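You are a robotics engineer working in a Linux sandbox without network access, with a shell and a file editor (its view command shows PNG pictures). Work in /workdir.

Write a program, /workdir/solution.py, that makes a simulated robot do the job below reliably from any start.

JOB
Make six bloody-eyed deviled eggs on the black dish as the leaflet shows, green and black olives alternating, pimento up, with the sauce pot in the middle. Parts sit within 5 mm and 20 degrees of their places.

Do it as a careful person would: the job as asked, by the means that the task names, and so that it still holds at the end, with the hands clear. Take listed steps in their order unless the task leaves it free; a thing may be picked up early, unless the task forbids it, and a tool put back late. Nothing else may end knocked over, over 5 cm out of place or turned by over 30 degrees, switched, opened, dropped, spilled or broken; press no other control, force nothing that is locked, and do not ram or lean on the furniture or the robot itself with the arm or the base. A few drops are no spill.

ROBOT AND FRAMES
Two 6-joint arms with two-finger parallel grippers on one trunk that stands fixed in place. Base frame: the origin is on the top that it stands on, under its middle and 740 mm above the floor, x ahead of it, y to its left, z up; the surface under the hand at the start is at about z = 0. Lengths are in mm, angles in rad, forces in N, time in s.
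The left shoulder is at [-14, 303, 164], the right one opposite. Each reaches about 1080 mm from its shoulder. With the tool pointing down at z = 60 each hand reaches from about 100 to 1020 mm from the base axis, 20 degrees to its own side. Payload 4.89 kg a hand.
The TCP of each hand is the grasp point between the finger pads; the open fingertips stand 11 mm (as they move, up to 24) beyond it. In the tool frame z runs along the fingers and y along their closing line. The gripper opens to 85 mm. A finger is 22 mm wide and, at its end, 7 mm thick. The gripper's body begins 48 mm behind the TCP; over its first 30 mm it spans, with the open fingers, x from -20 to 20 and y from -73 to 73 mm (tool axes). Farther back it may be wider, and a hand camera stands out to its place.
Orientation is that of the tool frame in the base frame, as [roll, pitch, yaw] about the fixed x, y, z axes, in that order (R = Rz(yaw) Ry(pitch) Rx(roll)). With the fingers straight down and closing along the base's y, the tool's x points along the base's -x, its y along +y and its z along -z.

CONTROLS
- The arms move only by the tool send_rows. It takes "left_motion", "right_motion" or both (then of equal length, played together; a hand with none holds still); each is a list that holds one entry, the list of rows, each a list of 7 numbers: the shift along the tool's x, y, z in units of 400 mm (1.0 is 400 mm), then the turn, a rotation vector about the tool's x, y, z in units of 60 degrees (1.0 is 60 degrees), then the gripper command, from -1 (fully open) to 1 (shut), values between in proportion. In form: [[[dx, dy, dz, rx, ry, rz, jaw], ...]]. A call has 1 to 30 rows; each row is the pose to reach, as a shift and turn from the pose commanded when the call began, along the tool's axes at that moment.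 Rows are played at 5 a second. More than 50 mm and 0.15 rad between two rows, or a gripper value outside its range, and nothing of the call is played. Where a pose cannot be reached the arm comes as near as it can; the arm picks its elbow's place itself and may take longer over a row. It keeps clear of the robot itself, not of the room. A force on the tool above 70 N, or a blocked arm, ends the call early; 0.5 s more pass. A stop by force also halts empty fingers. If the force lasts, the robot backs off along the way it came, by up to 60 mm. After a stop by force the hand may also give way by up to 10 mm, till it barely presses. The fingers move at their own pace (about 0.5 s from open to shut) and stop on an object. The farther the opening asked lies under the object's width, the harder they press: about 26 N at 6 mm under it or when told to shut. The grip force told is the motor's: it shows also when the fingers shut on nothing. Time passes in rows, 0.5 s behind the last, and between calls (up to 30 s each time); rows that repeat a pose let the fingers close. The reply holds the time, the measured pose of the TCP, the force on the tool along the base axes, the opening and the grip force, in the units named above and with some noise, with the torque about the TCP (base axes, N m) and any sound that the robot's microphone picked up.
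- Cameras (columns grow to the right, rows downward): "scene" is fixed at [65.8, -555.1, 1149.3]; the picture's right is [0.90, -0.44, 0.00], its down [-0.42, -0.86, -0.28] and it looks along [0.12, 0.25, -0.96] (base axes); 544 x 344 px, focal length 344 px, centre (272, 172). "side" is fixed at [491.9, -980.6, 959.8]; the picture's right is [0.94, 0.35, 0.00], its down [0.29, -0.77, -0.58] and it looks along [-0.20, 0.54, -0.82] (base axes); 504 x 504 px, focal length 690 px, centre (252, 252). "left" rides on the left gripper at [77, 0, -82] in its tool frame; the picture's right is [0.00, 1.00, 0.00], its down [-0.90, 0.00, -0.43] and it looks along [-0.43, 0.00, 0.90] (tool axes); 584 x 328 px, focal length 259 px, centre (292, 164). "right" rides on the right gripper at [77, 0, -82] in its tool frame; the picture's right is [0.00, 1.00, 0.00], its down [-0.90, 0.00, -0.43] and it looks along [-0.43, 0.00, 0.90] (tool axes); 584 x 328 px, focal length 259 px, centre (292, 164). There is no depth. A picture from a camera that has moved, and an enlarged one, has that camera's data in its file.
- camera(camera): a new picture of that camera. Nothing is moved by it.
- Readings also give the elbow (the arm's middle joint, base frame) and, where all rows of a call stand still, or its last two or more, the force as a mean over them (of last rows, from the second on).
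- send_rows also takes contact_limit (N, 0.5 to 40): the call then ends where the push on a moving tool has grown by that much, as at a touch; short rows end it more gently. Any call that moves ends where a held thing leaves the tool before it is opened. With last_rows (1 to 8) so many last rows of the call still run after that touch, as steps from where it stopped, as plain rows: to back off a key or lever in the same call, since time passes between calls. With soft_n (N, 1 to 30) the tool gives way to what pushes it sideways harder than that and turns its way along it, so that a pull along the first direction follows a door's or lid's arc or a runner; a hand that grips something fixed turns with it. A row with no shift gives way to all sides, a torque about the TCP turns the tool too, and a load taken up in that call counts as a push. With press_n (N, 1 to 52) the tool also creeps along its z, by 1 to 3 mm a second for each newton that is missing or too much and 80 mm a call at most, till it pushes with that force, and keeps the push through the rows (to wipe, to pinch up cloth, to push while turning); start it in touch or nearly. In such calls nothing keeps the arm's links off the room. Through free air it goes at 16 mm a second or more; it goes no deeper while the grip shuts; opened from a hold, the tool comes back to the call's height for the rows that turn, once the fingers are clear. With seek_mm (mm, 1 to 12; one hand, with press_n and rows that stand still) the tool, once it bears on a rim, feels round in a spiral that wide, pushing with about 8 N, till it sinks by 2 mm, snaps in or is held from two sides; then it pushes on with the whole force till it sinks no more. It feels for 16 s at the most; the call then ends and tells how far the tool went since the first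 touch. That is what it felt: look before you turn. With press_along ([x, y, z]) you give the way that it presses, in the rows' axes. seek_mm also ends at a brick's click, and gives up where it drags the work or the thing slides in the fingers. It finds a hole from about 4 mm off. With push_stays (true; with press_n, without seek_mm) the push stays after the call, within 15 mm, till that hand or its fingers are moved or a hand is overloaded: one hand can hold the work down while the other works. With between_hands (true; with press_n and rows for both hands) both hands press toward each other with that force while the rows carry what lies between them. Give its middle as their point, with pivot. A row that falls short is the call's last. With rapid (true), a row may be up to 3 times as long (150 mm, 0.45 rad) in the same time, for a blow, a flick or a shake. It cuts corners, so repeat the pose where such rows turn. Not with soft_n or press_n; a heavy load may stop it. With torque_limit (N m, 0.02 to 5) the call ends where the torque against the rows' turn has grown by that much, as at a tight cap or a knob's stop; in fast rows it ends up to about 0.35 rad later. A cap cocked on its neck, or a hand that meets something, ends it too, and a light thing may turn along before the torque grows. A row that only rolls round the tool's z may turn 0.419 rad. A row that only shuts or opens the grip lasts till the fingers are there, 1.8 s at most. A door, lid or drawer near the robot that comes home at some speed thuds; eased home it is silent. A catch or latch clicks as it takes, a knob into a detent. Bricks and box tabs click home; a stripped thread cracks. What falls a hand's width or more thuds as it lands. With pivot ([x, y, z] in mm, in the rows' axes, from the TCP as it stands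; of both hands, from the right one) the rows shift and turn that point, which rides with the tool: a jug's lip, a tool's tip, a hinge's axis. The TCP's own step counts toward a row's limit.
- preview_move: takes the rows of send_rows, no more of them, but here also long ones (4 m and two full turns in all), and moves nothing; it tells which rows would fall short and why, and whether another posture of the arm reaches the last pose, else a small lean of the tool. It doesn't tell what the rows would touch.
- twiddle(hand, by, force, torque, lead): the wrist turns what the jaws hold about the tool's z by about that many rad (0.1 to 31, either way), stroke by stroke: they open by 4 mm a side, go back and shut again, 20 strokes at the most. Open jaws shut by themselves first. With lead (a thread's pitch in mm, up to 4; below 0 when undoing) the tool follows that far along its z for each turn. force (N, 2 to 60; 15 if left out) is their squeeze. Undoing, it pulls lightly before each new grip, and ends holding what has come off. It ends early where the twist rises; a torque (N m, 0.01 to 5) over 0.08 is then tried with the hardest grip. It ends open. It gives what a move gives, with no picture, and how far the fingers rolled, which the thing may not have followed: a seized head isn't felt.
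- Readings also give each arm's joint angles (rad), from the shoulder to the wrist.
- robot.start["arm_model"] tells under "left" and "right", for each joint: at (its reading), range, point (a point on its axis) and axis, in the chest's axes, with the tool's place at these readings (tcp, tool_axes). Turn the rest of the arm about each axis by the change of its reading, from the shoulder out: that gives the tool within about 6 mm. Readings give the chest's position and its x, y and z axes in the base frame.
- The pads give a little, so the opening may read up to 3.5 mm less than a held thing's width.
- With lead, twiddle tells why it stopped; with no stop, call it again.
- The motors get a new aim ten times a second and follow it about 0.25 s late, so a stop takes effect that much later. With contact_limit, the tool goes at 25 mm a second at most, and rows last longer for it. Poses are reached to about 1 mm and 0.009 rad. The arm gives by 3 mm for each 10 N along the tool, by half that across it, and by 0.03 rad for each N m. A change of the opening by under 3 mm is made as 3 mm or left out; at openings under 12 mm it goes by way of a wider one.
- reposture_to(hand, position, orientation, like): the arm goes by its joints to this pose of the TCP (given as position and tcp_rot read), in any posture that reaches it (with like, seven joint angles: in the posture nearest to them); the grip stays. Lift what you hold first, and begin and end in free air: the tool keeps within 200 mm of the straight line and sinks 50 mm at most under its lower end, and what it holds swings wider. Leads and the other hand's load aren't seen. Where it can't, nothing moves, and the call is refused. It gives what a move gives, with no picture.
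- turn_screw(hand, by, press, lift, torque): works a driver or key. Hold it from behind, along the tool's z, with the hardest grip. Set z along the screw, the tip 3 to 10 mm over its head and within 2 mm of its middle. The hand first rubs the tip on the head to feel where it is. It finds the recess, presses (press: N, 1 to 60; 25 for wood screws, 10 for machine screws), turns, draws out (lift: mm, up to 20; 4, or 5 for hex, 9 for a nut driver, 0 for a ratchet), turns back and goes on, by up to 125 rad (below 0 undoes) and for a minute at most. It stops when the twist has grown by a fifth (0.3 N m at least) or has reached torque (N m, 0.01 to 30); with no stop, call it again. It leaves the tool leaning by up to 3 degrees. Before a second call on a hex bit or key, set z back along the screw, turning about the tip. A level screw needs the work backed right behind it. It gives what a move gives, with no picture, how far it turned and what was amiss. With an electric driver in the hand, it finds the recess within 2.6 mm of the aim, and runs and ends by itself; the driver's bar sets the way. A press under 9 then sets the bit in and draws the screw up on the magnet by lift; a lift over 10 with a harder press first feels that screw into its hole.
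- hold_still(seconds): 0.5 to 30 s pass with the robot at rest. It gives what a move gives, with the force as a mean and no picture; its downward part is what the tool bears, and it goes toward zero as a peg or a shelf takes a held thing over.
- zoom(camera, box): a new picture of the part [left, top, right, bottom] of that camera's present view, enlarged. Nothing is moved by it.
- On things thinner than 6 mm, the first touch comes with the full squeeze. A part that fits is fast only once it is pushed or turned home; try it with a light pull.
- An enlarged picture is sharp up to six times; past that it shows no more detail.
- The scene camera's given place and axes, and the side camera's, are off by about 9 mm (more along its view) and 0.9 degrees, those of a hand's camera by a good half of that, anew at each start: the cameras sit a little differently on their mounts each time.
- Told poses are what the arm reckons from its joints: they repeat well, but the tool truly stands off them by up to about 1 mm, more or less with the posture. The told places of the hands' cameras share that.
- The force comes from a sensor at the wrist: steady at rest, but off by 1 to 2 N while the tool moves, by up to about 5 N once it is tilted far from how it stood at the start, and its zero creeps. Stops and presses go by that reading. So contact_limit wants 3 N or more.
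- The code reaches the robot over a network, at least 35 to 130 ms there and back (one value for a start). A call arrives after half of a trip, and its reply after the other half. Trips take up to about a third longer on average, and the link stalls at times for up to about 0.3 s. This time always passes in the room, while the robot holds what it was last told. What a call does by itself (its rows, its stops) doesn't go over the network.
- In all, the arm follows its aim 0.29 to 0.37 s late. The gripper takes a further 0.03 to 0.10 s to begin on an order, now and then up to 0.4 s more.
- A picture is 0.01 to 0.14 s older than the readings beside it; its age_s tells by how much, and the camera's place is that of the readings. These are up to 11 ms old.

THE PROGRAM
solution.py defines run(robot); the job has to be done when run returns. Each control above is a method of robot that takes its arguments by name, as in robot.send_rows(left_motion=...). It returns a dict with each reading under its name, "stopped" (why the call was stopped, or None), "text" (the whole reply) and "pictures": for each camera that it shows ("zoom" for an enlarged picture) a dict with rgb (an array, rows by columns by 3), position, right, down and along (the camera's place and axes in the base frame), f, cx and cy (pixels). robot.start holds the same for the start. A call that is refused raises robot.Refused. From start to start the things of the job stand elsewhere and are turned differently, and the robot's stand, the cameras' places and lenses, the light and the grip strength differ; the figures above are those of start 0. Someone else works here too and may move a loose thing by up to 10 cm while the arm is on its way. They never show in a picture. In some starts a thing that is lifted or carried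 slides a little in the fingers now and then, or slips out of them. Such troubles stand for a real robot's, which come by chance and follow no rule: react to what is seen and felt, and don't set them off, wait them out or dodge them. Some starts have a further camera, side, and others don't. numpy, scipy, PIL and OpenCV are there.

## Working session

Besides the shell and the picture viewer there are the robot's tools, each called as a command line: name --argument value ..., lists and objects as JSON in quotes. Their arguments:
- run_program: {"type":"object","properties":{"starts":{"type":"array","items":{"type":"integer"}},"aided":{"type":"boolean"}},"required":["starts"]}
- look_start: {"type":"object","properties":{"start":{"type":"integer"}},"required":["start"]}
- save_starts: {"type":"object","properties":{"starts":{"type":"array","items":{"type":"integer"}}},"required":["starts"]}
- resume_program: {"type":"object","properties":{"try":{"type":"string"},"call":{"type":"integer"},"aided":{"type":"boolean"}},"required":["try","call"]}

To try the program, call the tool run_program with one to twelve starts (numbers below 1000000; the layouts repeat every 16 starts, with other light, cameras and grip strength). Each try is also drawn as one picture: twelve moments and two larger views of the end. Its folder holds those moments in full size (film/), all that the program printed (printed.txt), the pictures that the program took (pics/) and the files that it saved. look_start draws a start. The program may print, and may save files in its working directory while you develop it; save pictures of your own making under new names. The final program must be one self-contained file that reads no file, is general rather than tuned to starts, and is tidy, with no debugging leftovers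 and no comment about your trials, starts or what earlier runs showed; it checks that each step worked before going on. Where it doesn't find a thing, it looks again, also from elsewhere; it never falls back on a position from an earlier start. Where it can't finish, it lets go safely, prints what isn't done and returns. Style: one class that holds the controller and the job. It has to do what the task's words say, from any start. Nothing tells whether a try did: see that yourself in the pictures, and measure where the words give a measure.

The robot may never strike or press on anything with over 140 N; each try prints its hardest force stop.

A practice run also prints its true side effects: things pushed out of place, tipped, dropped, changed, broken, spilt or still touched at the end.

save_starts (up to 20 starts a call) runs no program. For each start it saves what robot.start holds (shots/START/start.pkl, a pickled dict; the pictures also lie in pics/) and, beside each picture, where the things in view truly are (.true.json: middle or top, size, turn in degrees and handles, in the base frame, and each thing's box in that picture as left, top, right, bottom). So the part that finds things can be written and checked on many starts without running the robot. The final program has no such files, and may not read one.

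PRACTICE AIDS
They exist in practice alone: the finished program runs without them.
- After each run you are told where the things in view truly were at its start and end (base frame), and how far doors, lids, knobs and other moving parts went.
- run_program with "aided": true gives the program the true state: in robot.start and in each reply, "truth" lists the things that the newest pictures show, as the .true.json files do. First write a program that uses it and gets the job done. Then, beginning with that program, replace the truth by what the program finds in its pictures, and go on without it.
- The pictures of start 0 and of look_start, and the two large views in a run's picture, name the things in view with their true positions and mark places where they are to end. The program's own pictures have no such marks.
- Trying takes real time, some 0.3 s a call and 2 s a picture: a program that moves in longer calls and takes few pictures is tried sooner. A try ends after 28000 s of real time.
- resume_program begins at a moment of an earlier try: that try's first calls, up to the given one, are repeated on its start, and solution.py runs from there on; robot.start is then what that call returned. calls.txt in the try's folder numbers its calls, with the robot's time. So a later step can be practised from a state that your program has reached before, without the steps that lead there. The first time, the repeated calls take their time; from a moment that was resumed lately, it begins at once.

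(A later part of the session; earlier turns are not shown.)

```bash
cd /workdir && cat src/c_things.py src/d_arm.py
```

```text
# ---------------------------------------------------------------------------- the things

def solid(profile, stretch=1.0):
    """Points on a body whose profile is given as pairs of radius and depth below its top."""
    return np.vstack([oval(stretch * r, r) - depth * UP for r, depth in profile])


EGG_BODY = solid([(6, 0), (15, 0), (21, 0), (20, 8), (12.6, 20)], 55 / 42)
YOLK_BODY = solid([(6, 0.1), (12.6, 0.2), (14.1, 3.5), (14.2, 8), (12, 14.5), (10.3, 18), (6.8, 21.5)])
OLIVE_BODY = solid([(4, 0), (8.5, 0.1), (8.75, 3), (8.4, 7), (7.3, 11), (5.4, 13.7)])
POT_BODY = solid([(7, 0), (16, 0), (22.8, 0), (21, 12), (19.1, 24), (17.2, 36)])
EGG_RIM = [ring(24.6, 18.25, 0, "red", 1), ring(27, 20.5, 0, "red", -1, (-9, 0.1))]

# size: length, width and height. patterns: how it shows upright, then how it shows otherwise.
# least, sure: the agreement that makes it worth a close look, and that which the close look must give.
# rise: how far its top stands over that of what it sits in. The pads bear on it at contact below its
# top, their lowest corner reaches depth below it, and they shut by squeeze more than its width.
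Kind = namedtuple("Kind", "name size body outlines patterns least sure rise contact depth squeeze")

EGG = Kind("egg half", (55, 42, 20), EGG_BODY,
           EGG_RIM + [ring(14.05, 14.05, 0, "light"), ring(8.45, 8.45, -8.5, "light", 0, (-9, 0.4), 24)],
           [Pattern("pink", [(25.8, 19.4)], [(19.5, 15), (32, 26)], 0.02, 2),
            Pattern("pink", [(25, 15)], [(5, 5), (34, 30)], 0.08, 2.5),
            Pattern("pink", [(21.5, 18.5)], [(5, 5), (34, 30)], 0.08, 2.5)],
           least=0.38, sure=0.58, rise=13, contact=2, depth=10, squeeze=2.6)
YOLK = Kind("yolk", (29, 29, 22), YOLK_BODY,
            [ring(13, 13, 0, "light", count=24), ring(10.35, 10.35, 0, "light"),
             ring(8.1, 8.1, -4.5, "light", 0, (-9, 0.2)), Outline(YOLK_BODY, None, "yellow", -1, 1)],
            [Pattern("amber", [(4, 4), (10.5, 10.5)], [(20, 20)], 0.15, 2),
             Pattern("amber", [(3, 3), (8, 8)], [(20, 20)], 0.12, 2)],
            least=0.38, sure=0.66, rise=14, contact=4, depth=12, squeeze=2.4)
OLIVE = Kind("olive", (18, 18, 14), OLIVE_BODY,
             [ring(4.12, 4.12, 0, "ruddy", -1), Outline(OLIVE_BODY, None, "bright", 0, -8)],
             [Pattern("pink", [(1.5, 1.5)], [(7, 7), (11, 11)], 0.1, 1.2),
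              Pattern("dark", [(2, 2), (5, 5)], [(13, 13)], 0.15, 1.5),
              Pattern("yellow", [(2, 2), (5, 5)], [(13, 13)], 0.15, 1.5)],
             least=0.68, sure=0.7, rise=9, contact=2, depth=7.5, squeeze=1.8)
POT = Kind("sauce pot", (46, 46, 36), POT_BODY,
           [ring(23, 23, 0, "light"), ring(19.9, 19.9, 0, "light", 1),
            ring(19.6, 19.6, -6.2, "red", -1, (-9, -0.05)), Outline(POT_BODY, None, "light", 0, 1)],
           [Pattern("crimson", [(6, 6), (14, 14)], [(27, 27)], 0.12, 2.5),
            Pattern("light", [(5, 5), (13, 13)], [(33, 33)], 0.06, 2.5)],
           least=0.38, sure=0.58, rise=29, contact=2, depth=18, squeeze=6)
KINDS = (EGG, YOLK, OLIVE, POT)

DISH_RADIUS, DISH_TOP = 110, 15
DISH_PATTERN = Pattern("dark", [(103, 103)], [(117, 117)], 0.05, 3)
DISH_RIM = [ring(108.6, 108.6, 0, "light", 0, (-9, 0), 96), ring(109, 109, -12, "light", 0, (0.1, 9), 96)]
DISH_MIDDLE = [ring(21.4, 21.4, 0, "light")]
WELL = [ring(25.2, 19.3, 0, "light", count=32), ring(16.5, 12.6, -7, "light", 0, (-9, 0.7), 24)]
WELLS = [turn(z=k * np.pi / 3) @ shift(68) for k in range(6)]


def middle_of(kind, frame):
    return carry(frame, -kind.size[2] / 2 * UP)


def spin_slack(kind, angle):
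    """The slack of a fit about a part's own axis; nothing tells how a round one is turned."""
    return angle if kind is EGG else 1e-3


def nearest(views, point, count):
    """The pictures that show a point largest."""
    showing = [view for view in views if visible(view, [point])[0]]
    return sorted(showing, key=lambda view: np.linalg.norm(view.camera[:3, 3] - point) / view.f)[:count]


def measure(views, kind, guess, enough):
    """The pose of a part near guess and the agreement there; it is level unless clearly not.

    Ever less likely ways to lie are tried till one agrees well enough.
    """
    spin, half = spin_slack(kind, 0.5), shift(z=kind.size[2] / 2)
    flat, free = (6, 6, 6, 1e-3, 1e-3, spin), (6, 6, 6, 0.3, 0.3, spin)
    middle = pose(middle_of(kind, guess)) @ turn(z=heading(guess))
    attempt = functools.partial(best_fit, views, kind.outlines)
    starts = [pose(step) @ middle @ half for step in np.vstack([np.zeros(3), oval(3, 3, 6)])]
    level = attempt(starts, flat, enough)
    askew = attempt([guess, level[0]], free, enough)
    if level[1] <= enough:
        tips = np.vstack([oval(tip, tip, 8) for tip in ((0.4, 0.75) if kind is EGG else (0.4, 0.85, 1.33))])
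        askew = attempt([middle @ turn(*tip) @ half for tip in tips], free, enough, askew)
        askew = attempt([askew[0] @ turn(*tip / 2) for tip in tips[:8:2]], free, enough, askew)
        over = attempt([middle @ turn(y=np.pi) @ half], flat, enough)
        askew = over if over[1] > askew[1] + 0.15 else askew
    level = attempt([levelled(askew[0])], flat, askew[1], level)
    return level if level[1] > askew[1] - 0.07 * (1 + has_fallen(askew[0])) else askew


def colour_of(views, kind, frame):
    """Tells green olives from black ones by their flesh; the other kinds come in one colour."""
    if kind is not OLIVE:
        return ""
    flesh, tints = middle_of(kind, frame) + 6 * UP + oval(6.3, 6.3), []
    for view in nearest(views, frame[:3, 3], 8):
        _, green, blue = np.exp(sample(view.logs, project(view, flesh)) / LOG_SCALE).T
        tints.append(np.median((green - blue) / np.sqrt(green + blue)))
    return "green" if np.median(tints or [0]) > 3.2 else "black"


# ---------------------------------------------------------------------------- the right arm

SHOULDER = np.array([60.0, -420.0, 164.0])
UPPER_ARM, FOREARM, SIDE_STEP, WRIST, HAND = 425, 392, 134, 100, 242
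LINK_RADIUS = 55
WIDE_OPEN = 85
ROW_UNITS = np.array([400, 400, 400, np.pi / 3, np.pi / 3, np.pi / 3])
ROOMY = 25
SELF_MARGINS = np.array([35, 35, 35, 35, 35, 14])

LEFT_PARKING = (400, 520, 420)

# What the robot keeps its distance from, as rows of balls (the middle and the radius of each):
# the camera mast with the upper part of the parked left arm, and the right arm's own base.
TALL = np.vstack([np.linspace((-12, 0, 118, 10), (-255, 0, 905, 24), 40),
                  np.linspace((143, 315, 164, 60), (26, 222, 562, 60), 10)])
ARM_BASE = np.linspace((60, -420, 0, 76), (60, -420, 164, 68), 9)

# Points on the mast's foot and on the plate over it.
MAST_FOOT = np.vstack([oval(r, r, 48) + z * UP for r, z in ((53, 10), (53, 30), (53, 50), (45, 70), (40, 85))]
                      + [np.mgrid[-110:79:24j, -29:29:9j, 86:110:3j].reshape(3, -1).T])


def wrap(angle):
    return (angle + np.pi) % (2 * np.pi) - np.pi


def radius(frame):
    return np.linalg.norm(frame[:2, 3] - SHOULDER[:2])


def bearing(point):
    return np.arctan2(point[1] - SHOULDER[1], point[0] - SHOULDER[0])


def fingertip(opening):
    """How far the fingers reach beyond the TCP."""
    return 24 - 57.15 * (1 - np.sqrt(1 - ((opening / 2 - 5.2) / 57.15) ** 2))


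def is_empty(reading):
    return reading["right_grasp_force"] < 0.7


def hand_boxes(opening):
    """The half of the hand on the tool's +y side, as low and high corners of boxes.

    The pad comes first, the camera last.
    """
    pad, tip = opening / 2, fingertip(opening)
    return np.array([((-11, pad, tip - 38), (11, pad + 7.5, tip)),
                     ((-14, pad + 2, tip - 42), (14, pad + 16, tip - 17)),
                     ((-21, pad - 5, tip - 64), (21, pad + 32, tip - 36)),
                     ((-24, 0, -100), (24, 77, -48)),
                     ((-44, 0, -160), (44, 48, -72)),
                     ((44, 0, -128), (112, 28, -66))])


def corners(boxes):
    """The corners of such boxes and of their mirror images."""
    half = np.where(np.indices((2, 2, 2)).reshape(3, 8).T, boxes[:, 1:], boxes[:, :1])
    return np.vstack([half, half * (1, -1, 1)])


def distances(tool, boxes, points):
    """How far each point is from each such box or its mirror image."""
    local = carry(inverse(tool), points)[:, None]
    local[..., 1] = np.abs(local[..., 1])
    return np.linalg.norm(np.maximum(np.maximum(boxes[:, 0] - local, local - boxes[:, 1]), 0), axis=2)


def posture(tool):
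    """How the arm stands, elbow up, with the TCP at a pose; None where it cannot.

    Gives the turn of its base, the roll of its hand, how much nearer to itself the robot would let
    it come, and points along its outer links.
    """
    wrist = tool[:3, 3] - HAND * tool[:3, 2]
    reach = np.linalg.norm((wrist - SHOULDER)[:2])
    if reach < SIDE_STEP + 40:
        return None
    swing = bearing(wrist) - np.arcsin(SIDE_STEP / reach)
    out, side = turn(z=swing)[:3, :2].T
    axis = unit(np.cross(tool[:3, 2], side))
    knuckle = wrist - WRIST * axis
    ahead, high = (knuckle - SHOULDER) @ out, knuckle[2] - SHOULDER[2]
    cosine = (ahead ** 2 + high ** 2 - UPPER_ARM ** 2 - FOREARM ** 2) / (2 * UPPER_ARM * FOREARM)
    roll = np.arctan2(tool[:3, 0] @ np.cross(axis, tool[:3, 2]), -tool[:3, 0] @ axis)
    if not -0.925 < cosine < 0.95 or max(abs(roll), abs(swing)) > 2.95 or abs(tool[:3, 2] @ side) > 0.9:
        return None
    bend = np.arccos(cosine)
    lift = np.arctan2(ahead, high) - np.arctan2(FOREARM * np.sin(bend), UPPER_ARM + FOREARM * cosine)
    elbow = SHOULDER + UPPER_ARM * (np.sin(lift) * out + np.cos(lift) * UP)
    upper_arm = np.vstack([SHOULDER + SIDE_STEP / 2 * side, elbow,
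                           np.linspace(SHOULDER, elbow, 18) + SIDE_STEP * side])
    body = np.vstack([TALL, ARM_BASE, np.c_[upper_arm, np.full(len(upper_arm), LINK_RADIUS)]])
    from_hand = distances(tool, hand_boxes(WIDE_OPEN), body[:, :3]) - body[:, 3:] - SELF_MARGINS
    links = [(wrist + 70 * tool[:3, 2], wrist - 10 * tool[:3, 2]), (wrist, knuckle),
             (knuckle, knuckle - 145 * side), (knuckle - SIDE_STEP * side, elbow)]
    spine = np.vstack([np.linspace(first, last, 8) for first, last in links])
    from_links = np.linalg.norm(np.vstack([upper_arm, spine])[:, None] - TALL[:, :3], axis=2) - TALL[:, 3]
    margin = min(from_hand.min(), from_links.min() - LINK_RADIUS - SELF_MARGINS[0])
    return SimpleNamespace(swing=swing, roll=roll, spare=margin, spine=spine) if margin > 0 else None


def spare(tool):
    arm = posture(tool)
    return arm.spare if arm else 0


def clearance(tool, boxes, obstacles, wall, working=False):
    """The least distance, up to ROOMY, from hand and arm to the obstacles, the table and the wall.

    It is small, too, where the arm is near to itself. A working hand may come close to whatever lies
    under its fingertips.
    """
    arm = posture(tool)
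    if arm is None:
        return -ROOMY
    hand = carry(tool, corners(boxes)).reshape(-1, 3)
    low, high = hand.min(axis=0), hand.max(axis=0)
    bulk = carry(tool, corners(boxes[3:6]))[..., 2].min()
    room = min(ROOMY, 5 * arm.spare, wall - high[0], (ROOMY if working else 1) * low[2], bulk - 11)
    extent = np.linalg.norm(high - low) / 2 + ROOMY
    near = obstacles.data[obstacles.query_ball_point((low + high) / 2, extent)]
    floor = low - (ROOMY, ROOMY, 0.5 if working else ROOMY)
    near = near[np.all((near > floor) & (near < high + ROOMY), axis=1)]
    room = distances(tool, boxes, near).min(initial=room)
    apart = obstacles.query(arm.spine, distance_upper_bound=LINK_RADIUS + ROOMY)[0].min()
    return min(room, min(apart, wall - arm.spine[:, 0].max(), arm.spine[:, 2].min()) - LINK_RADIUS)


def sweep(start, goal, step):
    """Poses up to step apart that lead from start to goal, swinging round the shoulder."""
    def polar(tool):
        yaw = np.arctan2(-tool[0, 1], tool[1, 1])
        arm = posture(tool)
        about = arm.swing - arm.roll if arm else bearing(tool[:3, 3]) - 0.6
        lean = untwist(inverse(downward(yaw, 0)) @ tool)[3:]
        return np.r_[bearing(tool[:3, 3]), radius(tool), tool[2, 3], about + wrap(yaw - about), lean]

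    first, last = polar(start), polar(goal)
    change = last - first
    length = np.linalg.norm((change[0] * max(first[1], last[1]), change[1], change[2]))
    angle = abs(change[3]) + np.linalg.norm(change[4:])
    count = int(max(length / step, angle / min(0.14, step / 100))) + 1
    return [shift(*SHOULDER[:2]) @ shift(r * np.cos(a), r * np.sin(a), z) @ downward(yaw, 0) @ turn(*lean)
            for a, r, z, yaw, *lean in np.linspace(first, last, count + 1)[1:]]


def detours(start, goal):
    """The corners of ways from start to goal: straight, then ever higher, also by the open middle."""
    def over(tool, z):
        return shift(z=z - tool[2, 3]) @ tool

    def in_the_open(tool, z):
        angle = bearing(tool[:3, 3])
        return (shift(*SHOULDER[:2]) @ turn(z=min(angle, 0.85)) @ shift(360, 0, z)
                @ turn(z=-angle) @ pose(rotation=tool[:3, :3]))

    yield [start, goal]
    heights = max(start[2, 3], goal[2, 3]) + np.array([0, 30, 80, 160, 280])
    for z in heights:
        yield [start, over(start, z), over(goal, z), goal]
        yield [start, over(start, z), in_the_open(start, z), in_the_open(goal, z), over(goal, z), goal]
    for z in heights[1:]:
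        yield [start, in_the_open(start, z), in_the_open(goal, z), goal]


def ways(start, goal, room):
    """The detours from start to goal, then those that first step out of a nook to where there is room."""
    def beside(tool):
        steps = [pose(step + 20 * UP) @ tool for step in oval(50, 50, 12)]
        return max(steps, key=lambda step: room(step) - 0.05 * radius(step))

    yield from detours(start, goal)
    out, into = beside(start), beside(goal)
    for first, last in ((out, goal), (start, into), (out, into)):
        yield from ([start] + way + [goal] for way in detours(first, last))


def grips(kind):
    """The ways to hold a part: the tool in the part's frame, the width and a cost."""
    length, width, _ = kind.size
    result = []
    for angle, lean, less in itertools.product(
            np.arange(0, 360, 15), (0, 9, -9, 18, -18, 26, -26, 33, -33, 40, -40), (0, 3)):
        angle, lean = np.radians(angle), np.radians(lean)
        across = np.hypot(length * np.sin(angle), width * np.cos(angle))
        aside = 5 * np.clip(lean / 0.35, -1, 1)
        margin = (kind.depth - less - kind.contact - (11 - abs(aside)) * np.sin(abs(lean))) / np.cos(lean)
        cost = 2 * abs(lean) + 0.5 * less
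        if length > width:
            cost += 0.3 * np.sin(angle) ** 2 + 2.5 * np.sqrt(abs(np.sin(2 * angle)))
        if margin > 2:
            tool = (shift(z=-kind.contact) @ downward(angle, lean)
                    @ shift(aside, 0, margin - fingertip(across)))
            result.append(SimpleNamespace(tool=tool, width=across, cost=cost,
                                          family=(lean, less, angle if length > width else 0)))
    return result


def between_pads(kind, hold):
    """The middle and the width of a part along the closing line; hold is its pose in the tool frame."""
    across = carry(hold, kind.body)[:, 1]
    return (across.min() + across.max()) / 2, np.ptp(across)


def needs_righting(part):
    """Whether a part has to be stood up before it can be placed; an egg half rights itself."""
    return part.kind is not EGG and has_fallen(part.pose)


def fallen_grips(kind, frame):
    """The ways to hold a part that has fallen over; those by its sides and from its top cost least.

    Pads that are nearly but not quite square to its ends would wedge it out.
    """
    x, y, z = carry(frame, -kind.contact * UP)
    z = max(z + kind.contact - 1, carry(frame, kind.body)[:, 2].min() + kind.depth + 1.5)
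    as_upright = inverse(frame) @ shift(x, y, z) @ turn(z=np.arctan2(frame[1, 2], frame[0, 2]))
    result = [grip for grip in grips(kind) if not 0.9 < abs(grip.tool[0, 1]) < 0.99]
    for grip in result:
        tool = as_upright @ grip.tool
        middle, width = between_pads(kind, inverse(tool))
        grip.tool, grip.width = tool @ shift(y=middle), width + 0.5 + abs(tool[2, 1])
        grip.cost = 0.5 * grip.cost + 5 * np.arccos(-tool[2, 2]) + 8 * abs(tool[2, 1])
    return result


def righting(part, opening):
    """The tool pose that sets a held part down on the origin, as nearly upright as the hand can."""
    tool = downward(0, np.clip(np.arctan2(part.hold[0, 2], -part.hold[2, 2]), -0.58, 0.75))
    pads = carry(tool, corners(hand_boxes(opening)[:1]))[..., 2].min()
    under = min(carry(tool @ part.hold, part.kind.body)[:, 2].min(), pads - 1)
    return shift(*-middle_of(part.kind, tool @ part.hold)[:2], -under) @ tool
```

```bash
cd /workdir && sed -n 1,440p src/e_job.py
```

```text
# ---------------------------------------------------------------------------- the job

HOVER = 45
FAIR_AGREEMENT = 0.58
MOST_SETBACKS, MOST_SURVEYS = 36, 6
TABLE_MIDDLE, TABLE_RADIUS = np.array([330.0, -250.0]), 650

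# From where the table is surveyed: the TCP, the yaw and the lean.
STATIONS = ([((500, y, 470), 0, 0) for y in (-620, -290, 40)]
            + [((490, y, 340), 0, 0.25) for y in (140, -130, -400, -670)]
            + [(SHOULDER + (360 * np.cos(a), 360 * np.sin(a), 156), a, 0.5)
               for a in np.radians((-75, -35, 5, 45, 83))]
            + [((250, 150, 330), 0.7, 0.25)])

# From where the camera is calibrated: distance, yaw from the bearing, lean and the aim's side.
CALIBRATION = [(260, 0, 0.7, 0), (240, -1.2, 0.5, 0.4), (330, -2.2, -0.1, -0.4), (240, 0, 0.3, 0.6),
               (240, 0, 0.3, -0.6), (200, 0, 0.5, 0), (250, 1.2, 0.5, -0.4), (330, 2.2, -0.1, 0.4)]


def leaflet():
    """The places on the dish, in the order in which they are filled: one list for each step."""
    def places(kind, colour, supports):
        return [SimpleNamespace(kind=kind, colour=colour, below=below, part=None,
                                frame=below.frame @ shift(z=kind.rise)) for below in supports]

    hollows = [SimpleNamespace(frame=frame, part=None) for frame in WELLS + [pose()]]
    eggs = places(EGG, "", hollows[:6])
    yolks = places(YOLK, "", eggs)
    return [eggs, yolks, places(OLIVE, "green", yolks[::2]), places(OLIVE, "black", yolks[1::2]),
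            places(POT, "", hollows[6:])]


class DeviledEggMaker:
    """Surveys the table, then puts the parts on the dish one by one.

    A step that does not go as planned raises RuntimeError; the job then looks again and goes on.
    """

    def __init__(self, robot):
        self.robot = robot
        self.reading = robot.start
        self.opening = WIDE_OPEN
        first = make_view(robot.start["pictures"]["right"], self.tool(), [])
        self.camera = inverse(first.tool) @ first.told
        self.focal, self.frame_size = first.f, np.array(first.size)
        self.mount = pose()
        self.cloud = np.zeros((0, 3))
        self.wall = 650
        self.surveys = 0
        self.dish = None
        self.steps = leaflet()
        self.places = [place for step in self.steps for place in step]
        self.loose = []
        self.clearings = []
        self.mirages = []
        self.held = None
        self.last_seen = None
        self.failed_poses = []

    # ------------------------------------------------------------------------ what is known

    def tool(self, hand="right"):
        return pose(self.reading[hand + "_position"],
                    Rotation.from_euler("xyz", self.reading[hand + "_tcp_rot"]).as_matrix())

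    def parts(self):
        return self.loose + [place.part for place in self.places if place.part]

    def missing(self, kind):
        """How many parts of a kind are not accounted for."""
        known = self.parts() + [self.held] * bool(self.held)
        return sum(place.kind is kind for place in self.places) - sum(part.kind is kind for part in known)

    def strike(self, part):
        """Takes a part off the list of loose ones."""
        self.loose = [other for other in self.loose if other is not part]

    def obstacles(self, *left_out):
        points = [MAST_FOOT, self.cloud]
        points += [carry(part.pose, part.kind.body) for part in self.parts()
                   if not any(part is other for other in left_out)]
        if self.dish is not None:
            points += [carry(self.dish, oval(r, r, r)) for r in range(DISH_RADIUS, 0, -12)]
        return cKDTree(np.vstack(points))

    def boxes(self):
        """The hand as it is now, with what it holds."""
        if not self.held:
            return hand_boxes(self.opening)
        points = carry(self.held.hold, self.held.kind.body)
        return np.vstack([hand_boxes(self.opening), [(points.min(axis=0), points.max(axis=0))]])

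    def distrust(self, tool):
        """How much a pose is like those at which something has gone wrong."""
        return sum(ramp(gap(tool, other), 50, 0) * ramp(angle_between(tool, other), 0.7, 0)
                   for other in self.failed_poses)

    def is_free(self, tool, obstacles):
        return self.distrust(tool) < 0.2 and clearance(tool, self.boxes(), obstacles, self.wall) > 15

    def sits(self, place, frame):
        """Whether a part at a pose is well within what its place allows.

        An olive's lean shows best by how far its pimento stands off the middle of the yolk.
        """
        error = inverse(self.dish @ place.frame) @ frame
        if place.kind is OLIVE:
            straight = gap(frame, place.below.part.pose) < 3 and slant(error) < 0.5
        else:
            straight = np.hypot(slant(error), np.sin(heading(error)) * (place.kind is EGG)) < 0.22
        return straight and np.linalg.norm(error[:3, 3]) < 4

    # ------------------------------------------------------------------------ moving

    def fail_at(self, tool, reason):
        self.failed_poses.append(tool)
        raise RuntimeError(reason)

    def play(self, path, hand="right", **options):
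        """Plays poses as rows, till they end or are stopped."""
        jaw = 1 - 2 * float(self.opening) / WIDE_OPEN
        for first in range(0, len(path), 20):
            back = inverse(self.tool(hand))
            rows = [(untwist(back @ row) / ROW_UNITS).tolist() + [jaw] for row in path[first:first + 20]]
            self.reading = self.robot.send_rows(**{hand + "_motion": [rows]}, **options)
            if self.held and is_empty(self.reading) and is_empty(self.robot.hold_still(seconds=0.5)):
                self.lose_hold()
            if self.reading["stopped"]:
                return

    def follow(self, path):
        goal = path[-1]
        self.play(path + [goal])
        if np.linalg.norm((goal - self.tool())[:3, 3]) > 4 or angle_between(goal, self.tool()) > 0.04:
            self.fail_at(goal, f"the hand did not arrive ({self.reading['stopped']})")

    def move(self, goal, step=25):
        self.follow(sweep(self.tool(), goal, step))

    def rise(self, height, step=25):
        """Lifts the hand, stepping aside if the arm would come too near to itself."""
        top = shift(z=height) @ self.tool()
        for aside in (0, 8, 18, 35):
            goal = max((pose(side) @ top for side in aside * oval(1, 1, 8)), key=spare)
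            self.play(sweep(self.tool(), goal, step) + [goal])
            if self.tool()[2, 3] > top[2, 3] - 4 and spare(self.tool()):
                return

    def lower(self, goal, step):
        """Goes to goal, but stops at a touch; gives how far short it stopped."""
        self.play(sweep(self.tool(), goal, step), contact_limit=3.5)
        return np.linalg.norm((goal - self.tool())[:3, 3])

    def set_opening(self, opening):
        self.opening = min(opening, WIDE_OPEN)
        self.play([self.tool()] * 3)

    def route(self, goal):
        """The first way to goal that keeps well clear of everything; None if there is none."""
        start = self.tool()
        room = functools.partial(clearance, boxes=self.boxes(), obstacles=self.obstacles(), wall=self.wall)
        ends = [(end[:3, 3], room(end)) for end in (start, goal)]

        def lack(row):
            wanted = min(18, *(at_end - 2 + 0.1 * np.linalg.norm(row[:3, 3] - end) for end, at_end in ends))
            given = room(row)
            return wanted - given + 6 * (given <= 0 < wanted)

        best = (np.inf, None)
        for way in ways(start, goal, room):
            path = []
            for here, there in zip(way, way[1:]):
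                if not np.allclose(here, there):
                    path += sweep(here, there, 30 if self.held else 40) + [there]
            worst = max(map(lack, path or [goal]))
            if worst < best[0]:
                best = (worst, path[:-1] or [goal])
            if best[0] <= 0:
                break
        return best[1] if best[0] <= 10 else None

    def travel(self, goal):
        self.follow(self.route(goal) or self.fail_at(goal, "there is no clear way"))

    def make_room(self):
        """Lifts both hands and takes the left one out of the way."""
        left = self.tool("left")
        stops = [left[:3, 3], (left[0, 3] - 30, left[1, 3], max(left[2, 3], 380)), LEFT_PARKING]
        path = []
        for here, there in zip(stops, stops[1:]):
            count = int(np.linalg.norm(np.subtract(there, here)) / 40) + 2
            path += [pose(point, left[:3, :3]) for point in np.linspace(here, there, count)]
        self.play(path, "left")
        if gap(self.tool("left"), path[-1]) > 50:
            raise RuntimeError("the left hand is in the way")
        self.rise(max(380 - self.tool()[2, 3], 0))

    # ------------------------------------------------------------------------ looking

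    def picture(self, point=None, span=None, past_load=True):
        """The right camera's view, or as much of it as shows span mm round a point."""
        tool = self.tool()
        hidden = list(corners(hand_boxes(self.reading["right_opening"])[:3]))
        if self.held and past_load:
            hidden.append(carry(self.held.hold, self.held.kind.body))
        if point is None:
            picture = self.robot.camera(camera="right")["pictures"]["right"]
        else:
            x, y, depth = carry(inverse(tool @ self.camera @ self.mount), point)
            size = self.frame_size * np.clip(span * self.focal / depth / self.frame_size[1], 0.25, 1)
            corner = (self.frame_size - size) / 2 + np.array([x, y]) * self.focal / depth
            corner = np.clip(corner, 0, self.frame_size - size)
            box = np.round(np.r_[corner, corner + size]).astype(int).tolist()
            picture = self.robot.zoom(camera="right", box=box)["pictures"]["zoom"]
        return mount_view(make_view(picture, tool, hidden), self.mount)

    def aimed(self, point, distance, yaw, lean, side=0.0):
        """The tool pose from which the camera sees a point clear of the fingers."""
        camera = downward(bearing(point) + yaw, lean) @ self.camera
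        ray = camera[:3, :3] @ unit(np.array([side, -0.15, 1]))
        return pose(point - distance * ray, camera[:3, :3]) @ inverse(self.camera)

    def stereo_pair(self, tool, baseline, obstacles):
        """Two pictures from either side of a pose; None if there is no room for that."""
        left, right = tool @ shift(y=-baseline / 2), tool @ shift(y=baseline / 2)
        if not (self.is_free(left, obstacles) and self.is_free(right, obstacles)):
            return None
        backwards = gap(self.tool(), right) < gap(self.tool(), left)
        path = self.route(right if backwards else left)
        if not path:
            return None
        self.follow(path)
        first = self.picture()
        self.move(left if backwards else right)
        return (self.picture(), first) if backwards else (first, self.picture())

    def look_round(self, point, distance):
        """Stereo pairs of a point from two different sides, with nothing in the way."""
        obstacles, pairs, options = self.obstacles(), [], []
        for further, *aim in itertools.product(
                (1, 1.3, 1.7), (0, -0.6, 0.6, -1.3, 1.3, -2.1), (0, 0.2, 0.45, 0.7), (0, -0.3, 0.3)):
            tool = self.aimed(point, further * distance, *aim)
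            eye = (tool @ self.camera)[:3, 3]
            room = obstacles.query(np.linspace(point, eye, 12)[4:], distance_upper_bound=30)[0].min()
            options.append((3 * further * distance + 20 * max(30 - room, 0), tool, unit(eye - point)))
        while options and len(pairs) < 2:
            now, pair = self.tool(), None
            options.sort(key=lambda option: option[0] + 0.2 * gap(now, option[1])
                         + 100 * angle_between(now, option[1]))
            while options and not pair:
                _, tool, side = options.pop(0)
                pair = self.stereo_pair(tool, 0.17 * distance, obstacles)
            if pair:
                pairs.append(pair)
                options = [option for option in options if option[2] @ side < 0.92]
        if not pairs:
            raise RuntimeError("there is no room to look")
        return pairs

    def survey(self):
        """Takes a stereo pair at each station, keeping clear of what the earlier ones showed.

        Each further survey is made from a little elsewhere.
        """
        offset = min(self.surveys, 1) * carry(turn(z=2.4 * self.surveys), (45, 0, 15))
        self.surveys += 1
        self.set_opening(WIDE_OPEN)
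        pairs = []
        for position, yaw, lean in STATIONS:
            obstacles = self.obstacles()
            for rise in (0, 80, 160):
                tool = pose(position + offset + rise * UP) @ downward(yaw, lean)
                pair = self.stereo_pair(tool, 50, obstacles)
                if pair:
                    pairs.append(pair)
                    self.cloud = np.vstack([self.cloud, columns([standing_points(pair)])])
                    break
        return pairs

    def map_obstacles(self, pairs, middle, reach):
        """Adds what the pairs show near middle, apart from dish and parts, to the obstacles."""
        new = columns([standing_points(pair) for pair in pairs])
        self.cloud = np.vstack([self.cloud, new[np.linalg.norm(new[:, :2] - middle, axis=1) < reach]])
        self.clear_cloud(self.dish, DISH_RADIUS + 6, np.inf)
        self.clear_cloud(pose(), 88, np.inf)
        for part in self.parts():
            self.note(part)

    def clear_cloud(self, frame, reach, top):
        beside = np.linalg.norm(self.cloud[:, :2] - frame[:2, 3], axis=1) > reach
        self.cloud = self.cloud[beside | (self.cloud[:, 2] > top)]

    def note(self, part):
        """Takes a part out of the unknown obstacles; the room reaches at least to behind it."""
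        self.clear_cloud(part.pose, part.kind.size[0] / 2 + 9, part.pose[2, 3] + 40)
        self.wall = max(self.wall, part.pose[0, 3] + 85)

    def calibrate(self, views):
        """Finds how the camera sits on its mount, from how yolks and olives look from all sides."""
        things = [(kind, frame) for kind in (YOLK, OLIVE) for _, frame
                  in self.identify(views, kind, True, TABLE_MIDDLE, TABLE_RADIUS)[:6]]
        if len(things) < 4:
            raise RuntimeError("the tray is not to be seen")
        middle = np.median([frame[:3, 3] for _, frame in things], axis=0)
        obstacles, close = self.obstacles(), []
        for aim in CALIBRATION:
            tool = self.aimed(middle, *aim)
            path = self.is_free(tool, obstacles) and self.route(tool)
            if path:
                self.follow(path)
                close.append(self.picture(middle, 200))
        for _ in range(2):
            sightings = []
            for (number, (kind, frame)), view in itertools.product(enumerate(things), close + views[::2]):
                spots = spot(view, kind.patterns[0], kind.size[2] + 4, frame[:2, 3], 18)
                if spots:
                    start = max(spots, key=lambda entry: entry[0])[1]
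                    found, agreed = fit([view], kind.outlines, start, (5, 5, 3, 1e-3, 1e-3, 1e-3))
                    if agreed > 0.5:
                        sightings.append((view, number, project(view, found[:3, 3])))
            if len(sightings) < 25:
                raise RuntimeError("too little is seen to calibrate the camera")
            self.mount, miss = solve_mount(sightings, [frame[:3, 3] for _, frame in things])
            for view in close + views:
                mount_view(view, self.mount)
        if miss > 0.6:
            raise RuntimeError("the camera's calibration is unsure")
        return close

    def is_taken(self, kind, frame):
        """Whether a part at a pose would be a known one again, or would stick in another."""
        for part in self.parts():
            x, y, z = carry(inverse(part.pose), middle_of(kind, frame))
            length, width, height = part.kind.size
            margin = 0.6 * kind.size[2]
            top = height if part.kind is kind else 0
            if np.hypot(x / (length + margin), y / (width + margin)) < 0.5 and -height - 5 < z < top:
                return True
        return False

    def candidates(self, views, kind, patterns, middle, reach):
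        """The free places where one of the patterns shows, plainest first: [(contrast, pose)]."""
        height, found = kind.size[2], []
        for pattern in patterns:
            for _, frame in sight(views, pattern, height + 3, middle, reach):
                levels = [contrast(view, pattern, frame) for view in views]
                level = np.median([value for value in levels if value is not None] or [0])
                on_dish = self.dish is not None and gap(frame, self.dish) < DISH_RADIUS
                frame[2, 3] = np.clip(frame[2, 3], height + 7 * on_dish, height + (42 if on_dish else 9))
                if level > 0.8 * pattern.least and not self.is_taken(kind, frame):
                    found.append((level, frame))
        found.sort(key=lambda entry: -entry[0])
        return [entry for k, entry in enumerate(found)
                if all(gap(entry[1], other) > 0.5 * height for _, other in found[:k])][:14]

    def identify(self, views, kind, plain, middle, reach):
        """Measures the candidates for a kind, all or the plain ones; likeliest first: [(agreement, pose)]."""
        ranked = []
        for level, frame in self.candidates(views, kind, kind.patterns[:1 if plain else None], middle, reach):
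            frame, agreed = measure(nearest(views, frame[:3, 3], 5), kind, frame, 0 if plain else 0.8)
            agreed -= 0.15 * sum(gap(frame, other) < 15 for other in self.mirages)
            if not (plain and has_fallen(frame)):
                bonus = 0.7 * level if plain else -np.linalg.norm(frame[:2, 3] - middle) / 2500
                ranked.append((agreed + bonus, agreed, frame))
        return [entry[1:] for entry in sorted(ranked, key=lambda entry: -entry[0])]

    def discover(self, views, middle, reach, anchor=None):
        """Adds the missing parts that the pictures show. anchor: where to go on if they prove false."""
        for kind, plain in itertools.product(KINDS, (True, False)):
            if not self.missing(kind):
                continue
            least = min(kind.least, FAIR_AGREEMENT) if plain else kind.least
            for agreed, frame in self.identify(views, kind, plain, middle, reach):
                if agreed > least and self.missing(kind) and not self.is_taken(kind, frame):
                    part = SimpleNamespace(kind=kind, colour=colour_of(views, kind, frame), pose=frame,
                                           anchor=frame if anchor is None else anchor)
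                    self.loose.append(part)
                    self.note(part)

    def dish_outlines(self):
        """What is to be seen of the dish and the egg halves in it."""
        outlines = DISH_RIM + ([] if self.steps[-1][0].part else DISH_MIDDLE)
        for place in self.steps[0]:
            outlines = outlines + (moved(EGG_RIM, place.part.seat) if place.part
                                   else moved(WELL, place.below.frame))
        return outlines

    def set_dish(self, frame):
        self.dish = levelled(frame)
        for place in self.places:
            if place.part:
                place.part.pose = self.dish @ place.part.seat

    def find_dish(self, views, middle, reach):
        """Finds the dish in pictures, then measures it from close by."""
        outlines, slack = self.dish_outlines(), (8, 8, 1, 1e-3, 1e-3, 0.1)
        former = 0 if self.dish is None else heading(self.dish)
        for _, frame in sight(views, DISH_PATTERN, DISH_TOP, middle, reach)[:3]:
            frame = shift(*frame[:2, 3], DISH_TOP)
            frame, _ = fit(nearest(views, frame[:3, 3], 5), DISH_RIM, frame, slack, (16, 12, 8, 5, 3, 2))
            close = singly(self.look_round(frame[:3, 3], 270))
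            frame, _ = fit(close, DISH_RIM, frame, slack, (8, 5, 3, 2))
            turned = [pose(frame[:3, 3]) @ turn(z=former + yaw) for yaw in np.radians(np.arange(-30, 30, 2))]
            frame = max(turned, key=lambda frame: agreement(trace_all(close, outlines[2:], frame, 2)))
            frame, agreed = fit(close, outlines, frame, slack)
            if agreed > 0.5:
                return self.set_dish(frame)
        raise RuntimeError("the dish is not to be seen")

    def track_dish(self, views):
        """Measures the dish anew; if it is not where it was, looks for it and gives False."""
        frame, agreed = fit(views, self.dish_outlines(), self.dish, (3, 3, 0.1, 1e-3, 1e-3, 0.05))
        if agreed > 0.4:
            self.set_dish(frame)
        else:
            self.find_dish(singly(self.look_round(self.dish[:3, 3], 380)), self.dish[:2, 3], 200)
        return agreed > 0.4

    def take_stock(self):
        """Finds the dish, the loose parts and the obstacles all over the table."""
        pairs = self.survey()
        views = singly(pairs)
        if self.dish is None:
            views = views + self.calibrate(views)
        self.find_dish(views, TABLE_MIDDLE, TABLE_RADIUS)
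        self.discover(views, TABLE_MIDDLE, TABLE_RADIUS)
        self.cloud = self.cloud[:0]
        self.map_obstacles(pairs, TABLE_MIDDLE, TABLE_RADIUS + 150)

    def search(self, frame):
        """Looks for missing parts round where one was last."""
        point = np.r_[frame[:2, 3], 20]
        for distance in (270, 380):
            if any(map(self.missing, KINDS)):
                self.discover(singly(self.look_round(point, distance)), point[:2], 0.7 * distance, frame)

    def examine(self, part):
        """Measures a loose part from close by, and what stands round it; gives the pictures."""
```

```bash
cd /workdir && sed -n 440,770p src/e_job.py; cat lib.py
```

```text
        """Measures a loose part from close by, and what stands round it; gives the pictures."""
        pairs = self.look_round(part.pose[:3, 3], 170)
        frame, agreed = measure(singly(pairs), part.kind, part.pose, 0.85)
        if agreed < part.kind.sure:
            self.mirages.append(part.pose)
            self.lose_sight(part)
        part.pose = part.anchor = frame
        part.colour = colour_of(singly(pairs), part.kind, frame)
        self.map_obstacles(pairs, frame[:2, 3], 100)
        return singly(pairs)

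    def verify(self, place):
        """Looks closely at the top part of a place; it is loose again unless it sits right."""
        part, place.part = place.part, None
        self.loose.append(part)
        self.examine(part)
        self.book(place, part)

    def book(self, place, part):
        if part.colour != place.colour or not self.sits(place, part.pose):
            raise RuntimeError(f"the {part.kind.name} does not sit right")
        self.strike(part)
        part.seat, place.part = inverse(self.dish) @ part.pose, part

    def lose_sight(self, part, reason="is not where it was"):
        """Forgets a part, so that it is looked for anew."""
        self.strike(part)
        self.last_seen = part.anchor
        raise RuntimeError(f"the {part.kind.name} {reason}")

    def lose_hold(self):
        part, self.held = self.held, None
        self.last_seen = self.tool()
        raise RuntimeError(f"the {part.kind.name} slipped out")

    # ------------------------------------------------------------------------ planning

    def burden(self, tool, opening, obstacles):
        """How awkward it is to work at a pose; infinite where it is not possible."""
        arm = posture(tool)
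        leeway = arm and min(arm.spare, spare(shift(z=HOVER + 5) @ tool))
        if not leeway:
            return np.inf
        room = clearance(tool, hand_boxes(opening), obstacles, self.wall, working=True)
        if room < 2.5:
            return np.inf
        return (0.12 * abs(arm.roll + 0.4) + 2 * ramp(room, 12, 2) ** 2 + 2 * ramp(leeway, 8, 0) ** 2
                + 3 * self.distrust(tool))

    def best_setting(self, kind, seat, held_by, width, obstacles):
        """How best to turn a part on its seat, with the tool at held_by: the burden and the angle."""
        angles = (0, np.pi) if kind is EGG else np.radians(np.arange(0, 360, 15))
        return min((self.burden(seat @ turn(z=angle) @ held_by, width + 8, obstacles), angle)
                   for angle in angles)

    def best_grip(self, part, place):
        """The grip that suits both taking a part and setting it in a place: its cost and itself."""
        here, there = self.obstacles(part), self.obstacles(part, place.below.part)
        seat, settings, best, fallen = self.dish @ place.frame, {}, (np.inf, None), needs_righting(part)
        options = fallen_grips(part.kind, part.pose) if fallen else grips(part.kind)
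        for grip in sorted(options, key=lambda grip: grip.cost):
            if grip.cost >= best[0]:
                break
            if not fallen and grip.family not in settings:
                settings[grip.family], _ = self.best_setting(part.kind, seat, grip.tool, grip.width, there)
            cost = grip.cost + settings.get(grip.family, 0)
            if cost < best[0]:
                cost += self.burden(part.pose @ grip.tool, grip.width + 11, here)
                best = min(best, (cost, grip), key=lambda entry: entry[0])
        return best

    def plan_grip(self, part, place):
        """The best grip; failing that, one that feels its way through the doubtful points near the part.

        At last the obstacles are taken to stand a little farther off than they look.
        """
        for reach, top, farther in ((0, 0, 0), (60, 30, 0), (45, 100, 0), (0, 0, 5), (0, 0, 10), (0, 0, 15)):
            self.clear_cloud(part.pose, reach, top)
            cloud, away = self.cloud, (self.cloud - part.pose[:3, 3]) * (1, 1, 0)
            self.cloud = cloud + farther * unit(away) * (np.linalg.norm(away, axis=1)[:, None] < 160)
            _, grip = self.best_grip(part, place)
            self.cloud = cloud
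            if grip:
                return grip
        if self.choose(place) is part:
            self.lose_sight(part, "cannot be gripped")
        raise RuntimeError(f"the {part.kind.name} cannot be gripped yet")

    def choose(self, place):
        """The loose part for a place: one that lies on the dish, else a handy one near the arm."""
        fitting = [part for part in self.loose if part.kind is place.kind and part.colour == place.colour]
        fitting.sort(key=lambda part: radius(part.pose))
        stray = [part for part in fitting if gap(part.pose, self.dish) < DISH_RADIUS]
        if stray or len(fitting) < 2:
            return (stray + fitting + [None])[0]
        if place.kind is EGG:
            return min(fitting, key=lambda part: self.best_grip(part, place)[0])
        return next((part for part in fitting if self.best_grip(part, place)[1]), fitting[0])

    def next_place(self):
        """The empty place of the earliest step that is nearest to the arm."""
        for step in self.steps:
            empty = [place for place in step if not place.part]
            if empty:
                return min(empty, key=lambda place: radius(self.dish @ place.frame))
        return None

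    def before(self, tool):
        """A pose over a working pose, from which the camera sees past the held part."""
        obstacles, behind = self.obstacles(), unit(tool[:3, 0] * (1, 1, 0))
        for back, rise in ((32, HOVER), (32, 70), (15, 70), (15, 110), (0, 110)):
            over = pose(rise * UP - back * behind) @ tool
            if self.is_free(over, obstacles):
                return over
        return shift(z=HOVER) @ tool

    # ------------------------------------------------------------------------ handling

    def pick(self, part, grip, views):
        kind = part.kind
        self.opening = grip.width + 11
        tool = part.pose @ grip.tool
        away = unit(UP - tool[:3, 1] * tool[2, 1])
        self.travel(pose(HOVER * away) @ tool)
        view = self.picture(part.pose[:3, 3], kind.size[0] + 30)
        refit = functools.partial(fit, outlines=kind.outlines, start=part.pose,
                                  slack=(2, 2, 2, 1e-3, 1e-3, spin_slack(kind, 0.1)), reaches=(2, 1.2, 1))
        in_sight = len(trace_all([view], kind.outlines, part.pose, 1)) > 24
        if in_sight and refit([view])[1] < 0.45:
            self.failed_poses.append(tool)
            self.lose_sight(part)
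        part.pose, _ = refit(views + [view])
        tool = part.pose @ grip.tool
        self.move(pose((kind.depth + 7) * away) @ tool)
        if self.lower(tool, 3.5) > 3:
            self.fail_at(tool, f"the fingers met something at the {kind.name}")
        self.squeeze(part, grip.width)
        self.strike(part)
        part.hold, part.width = inverse(self.tool()) @ part.pose, grip.width
        part.hold[1, 3] -= between_pads(kind, part.hold)[0]
        self.held = part
        if slant(part.pose) < 0.05 and gap(part.pose, self.dish) > DISH_RADIUS:
            self.clearings.append(part.pose[:3, 3] - kind.size[2] * UP)
        self.rise(HOVER, 15)

    def squeeze(self, part, width):
        """Shuts the fingers no harder than it takes to hold soft food; grips anew if they lose touch."""
        opening = width - part.kind.squeeze
        for _ in range(10 if needs_righting(part) else 6):
            self.set_opening(opening)
            force = self.reading["right_grasp_force"]
            if force > 2.9 and not self.reading["stopped"]:
                return
            opening -= np.clip((4.4 - force) / 4, 0, 0.9)
            self.set_opening(width + 4)
        self.lose_sight(part, "was not between the fingers")

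    def check_hold(self):
        """Measures how the part lies between the fingers, in which it may have slid down or tipped."""
        part, tool = self.held, self.tool()
        frame, outlines = tool @ part.hold, part.kind.outlines
        slack = (0.6, 0.6, 2, 0.1, 0.1, spin_slack(part.kind, 0.1))
        view = self.picture(frame[:3, 3], part.kind.size[0] + 30, past_load=False)
        starts = [pose(frame[:3, 3] - drop * UP) @ turn(*tip * tool[:3, 1]) @ pose(rotation=frame[:3, :3])
                  for drop, tip in itertools.product((0, 3, 6, 9), (0, -0.3, 0.3))]
        frame, agreed = fit([view], outlines, frame, slack)
        frame, agreed = best_fit([view], outlines, starts, slack, 0.85, (frame, agreed + 0.1))
        if agreed > 0.6:
            part.hold = inverse(tool) @ frame

    def check_seat(self, place):
        """The pose that the held part is to have in its place; None if the hand had to go and look."""
        view, support = self.picture(), place.below.part
        if not self.track_dish([view]):
            return None
        seat = self.dish @ place.frame
        if support:
            outlines = support.kind.outlines
            frame, agreed = fit([view], outlines, support.pose, (2, 2, 0.3, 0.02, 0.02, 0.05))
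            if agreed > 0.5:
                support.pose, support.seat = frame, inverse(self.dish) @ frame
            elif not support.doubted:
                support.doubted = True
                self.verify(place.below)
                return None
            seat[:2, 3] = support.pose[:2, 3]
        return seat

    def set_down(self, place):
        part = self.held
        for _ in range(4):
            seat, obstacles = self.dish @ place.frame, self.obstacles(place.below.part)
            burden, angle = self.best_setting(part.kind, seat, inverse(part.hold), part.width, obstacles)
            if burden == np.inf:
                break
            self.travel(self.before(seat @ turn(z=angle) @ inverse(part.hold)))
            self.check_hold()
            seat = self.check_seat(place)
            if seat is not None:
                tool = seat @ turn(z=angle) @ inverse(part.hold)
                self.move(shift(z=30) @ tool)
                if self.sink(tool) < 3:
                    return self.release()
                self.failed_poses.append(tool)
                self.rise(HOVER)
        raise RuntimeError(f"the {part.kind.name} cannot be brought to its place")

    def stand_up(self):
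        """Turns the held part towards upright and sets it down where another part has stood.

        If that leaves it lying, there should be room to take it from the other sides next.
        """
        part, obstacles, best = self.held, self.obstacles(), (np.inf, None)
        setting = righting(part, self.opening)
        for clearing in self.clearings:
            if obstacles.query(clearing + 10 * UP)[0] > part.kind.size[0] / 2 + 12:
                tools = [pose(clearing) @ turn(z=k * np.pi / 10) @ setting for k in range(20)]
                costs = np.array([self.burden(tool, part.width + 8, obstacles) for tool in tools])
                if slant(setting @ part.hold) > 0.4:
                    costs += sum(np.roll(costs, steps).clip(0, 4) for steps in (5, 10, 15))
                costs += gap(tools[0], part.pose) / 500
                best = min(best, (costs.min(), tools[costs.argmin()]), key=lambda entry: entry[0])
        if best[0] == np.inf:
            raise RuntimeError(f"there is no room to stand the {part.kind.name} up")
        self.put_down(best[1])

    def put_down(self, tool):
        self.travel(shift(z=HOVER) @ tool)
        self.sink(tool)
        self.release()

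    def sink(self, tool):
        self.move(shift(z=13) @ tool)
        return self.lower(shift(z=0.3) @ tool, 1.6)

    def release(self):
        part, self.held = self.held, None
        part.pose = part.anchor = self.tool() @ part.hold
        part.doubted = False
        self.loose.append(part)
        self.set_opening(part.width + 8)
        self.rise(70)

    def confirm(self, place, part):
        """Books a part as done if it sits in its place; if not, it stays loose."""
        kind = part.kind
        view = self.picture(part.pose[:3, 3], kind.size[0] + 40)
        frame, agreed = fit([view], kind.outlines, part.pose, (3, 3, 1, 0.1, 0.1, 0.1))
        if agreed > 0.72 and self.sits(place, frame):
            part.pose = frame
        else:
            self.examine(part)
        self.book(place, part)

    def fill(self, place):
        part = self.choose(place)
        if part is None:
            for other in [other for other in self.loose if other.kind is place.kind]:
                self.examine(other)
            if self.missing(place.kind):
                self.take_stock()
            raise RuntimeError(f"no {place.kind.name} was at hand")
        views = self.examine(part)
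        if part.colour != place.colour:
            raise RuntimeError(f"the {part.kind.name} is not {place.colour}")
        self.pick(part, self.plan_grip(part, place), views)
        if needs_righting(part):
            self.stand_up()
            raise RuntimeError(f"the {part.kind.name} had fallen over")
        self.set_down(place)
        self.confirm(place, part)

    def inspect(self):
        """Looks the finished dish over: olives that sit right bear out what is under them."""
        views = singly(self.look_round(self.dish[:3, 3] + 20 * UP, 220))
        self.track_dish(views)
        for place in self.places:
            if place.kind is OLIVE or place.kind is POT:
                frame, agreed = measure(views, place.kind, place.part.pose, 0.6)
                if agreed < 0.6 or not self.sits(place, frame):
                    self.verify(place)

    def recover(self):
        """Lifts the hand, puts back what it holds, and looks for what has gone astray."""
        low = self.tool()[2, 3] < 75
        if low and not self.held:
            self.set_opening(self.opening + 8)
        self.rise(60 if low else 15)
        if self.held:
            self.put_down(self.held.pose @ inverse(self.held.hold))
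        if self.last_seen is not None:
            frame, self.last_seen = self.last_seen, None
            self.search(frame)

    def withdraw(self):
        """Sets down what the hand still holds right where it is, and lifts the hand clear."""
        if self.held:
            drop = (self.tool() @ self.held.hold)[2, 3] - self.held.kind.size[2]
            self.lower(shift(z=-drop) @ self.tool(), 4)
            self.release()
        self.rise(max(250 - self.tool()[2, 3], 0))

    def make(self):
        troubles = (RuntimeError, ValueError, cv2.error, self.robot.Refused)
        for setbacks in range(MOST_SETBACKS):
            if self.surveys > MOST_SURVEYS:
                break
            try:
                if setbacks:
                    self.recover()
                if self.dish is None:
                    self.make_room()
                    self.take_stock()
                while self.next_place():
                    self.fill(self.next_place())
                self.inspect()
                break
            except troubles as trouble:
                print("Setback:", trouble)
        with contextlib.suppress(*troubles):
            self.withdraw()
        for place in self.places:
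            if not place.part:
                print("Not done: a place lacks its", f"{place.colour} {place.kind.name}".strip())


def run(robot):
    DeviledEggMaker(robot).make()
import glob,pickle,time,sys
for f in sorted(glob.glob('/workdir/src/[a-e]_*.py')): exec(compile(open(f).read(),f,'exec'))
from dev import mosaic
np.set_printoptions(precision=2,suppress=True,linewidth=200)
def data(run):
    import os
    f=f'/workdir/runs/{run}/data.pkl'; D=pickle.load(open(f,'rb')) if os.path.exists(f) else {}
    if 'pics' not in D:
        D['pics']=[]; f=open(f'/workdir/runs/{run}/pics.pkl','rb')
        try:
            while 1: D['pics'].append(pickle.load(f))
        except Exception: pass
    return D
def tile(v,T,lines=(),mm=30,size=260,gain=1):
    u=project(v,T[:3,3]); r=mm*v.f/np.linalg.norm(v.camera[:3,3]-T[:3,3]); k=size/(2*r)
    M=np.array([[k,0,size/2-k*u[0]],[0,k,size/2-k*u[1]]])
    im=cv2.warpAffine(np.clip(v.rgb*float(gain),0,255).astype(np.uint8),M,(size,size),flags=cv2.INTER_CUBIC)
    for l in lines:
        for q in project(v,carry(T,l.points)): cv2.circle(im,tuple(np.round(M@np.r_[q,1]).astype(int)),1,(0,255,255),-1)
    return im
def view(D,i):
    p=D['pics'][i]; v=mount_view(make_view(p,p['tool'],p['hidden']),D['pics'][-1]['mount']); v.rgb=p['rgb']; return v
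def P(T): return "(%.1f %.1f %.1f | yaw %.1f tilt %.1f)" % (*T[:3, 3], np.degrees(heading(T)), np.degrees(slant(T)))
def heightmap(cloud):
    H=np.full((200,280),0.); i=((cloud[:,0]+150)/5).round().astype(int); j=((cloud[:,1]+950)/5).round().astype(int); ok=(i>=0)&(i<200)&(j>=0)&(j<280)
    np.maximum.at(H,(i[ok],j[ok]),cloud[ok,2])
    im=cv2.applyColorMap((np.sqrt(np.clip(H,0,400)/400)*255).astype(np.uint8),cv2.COLORMAP_TURBO)[...,::-1].copy(); im[H<=0]=0
    im[10::20,::2]=60; im[::2,10::20]=60
    return cv2.resize(im,None,fx=2,fy=2,interpolation=0)[::-1,::-1]
def draw(v,lines,T,gain=1):
    im=np.clip(v.rgb*float(gain),0,255).astype(np.uint8)
    for l in lines:
        for u in project(v,carry(T,l.points)): cv2.circle(im,tuple(np.round(u*16).astype(int)),12,(0,255,255),-1,cv2.LINE_AA,4)
    return im
```

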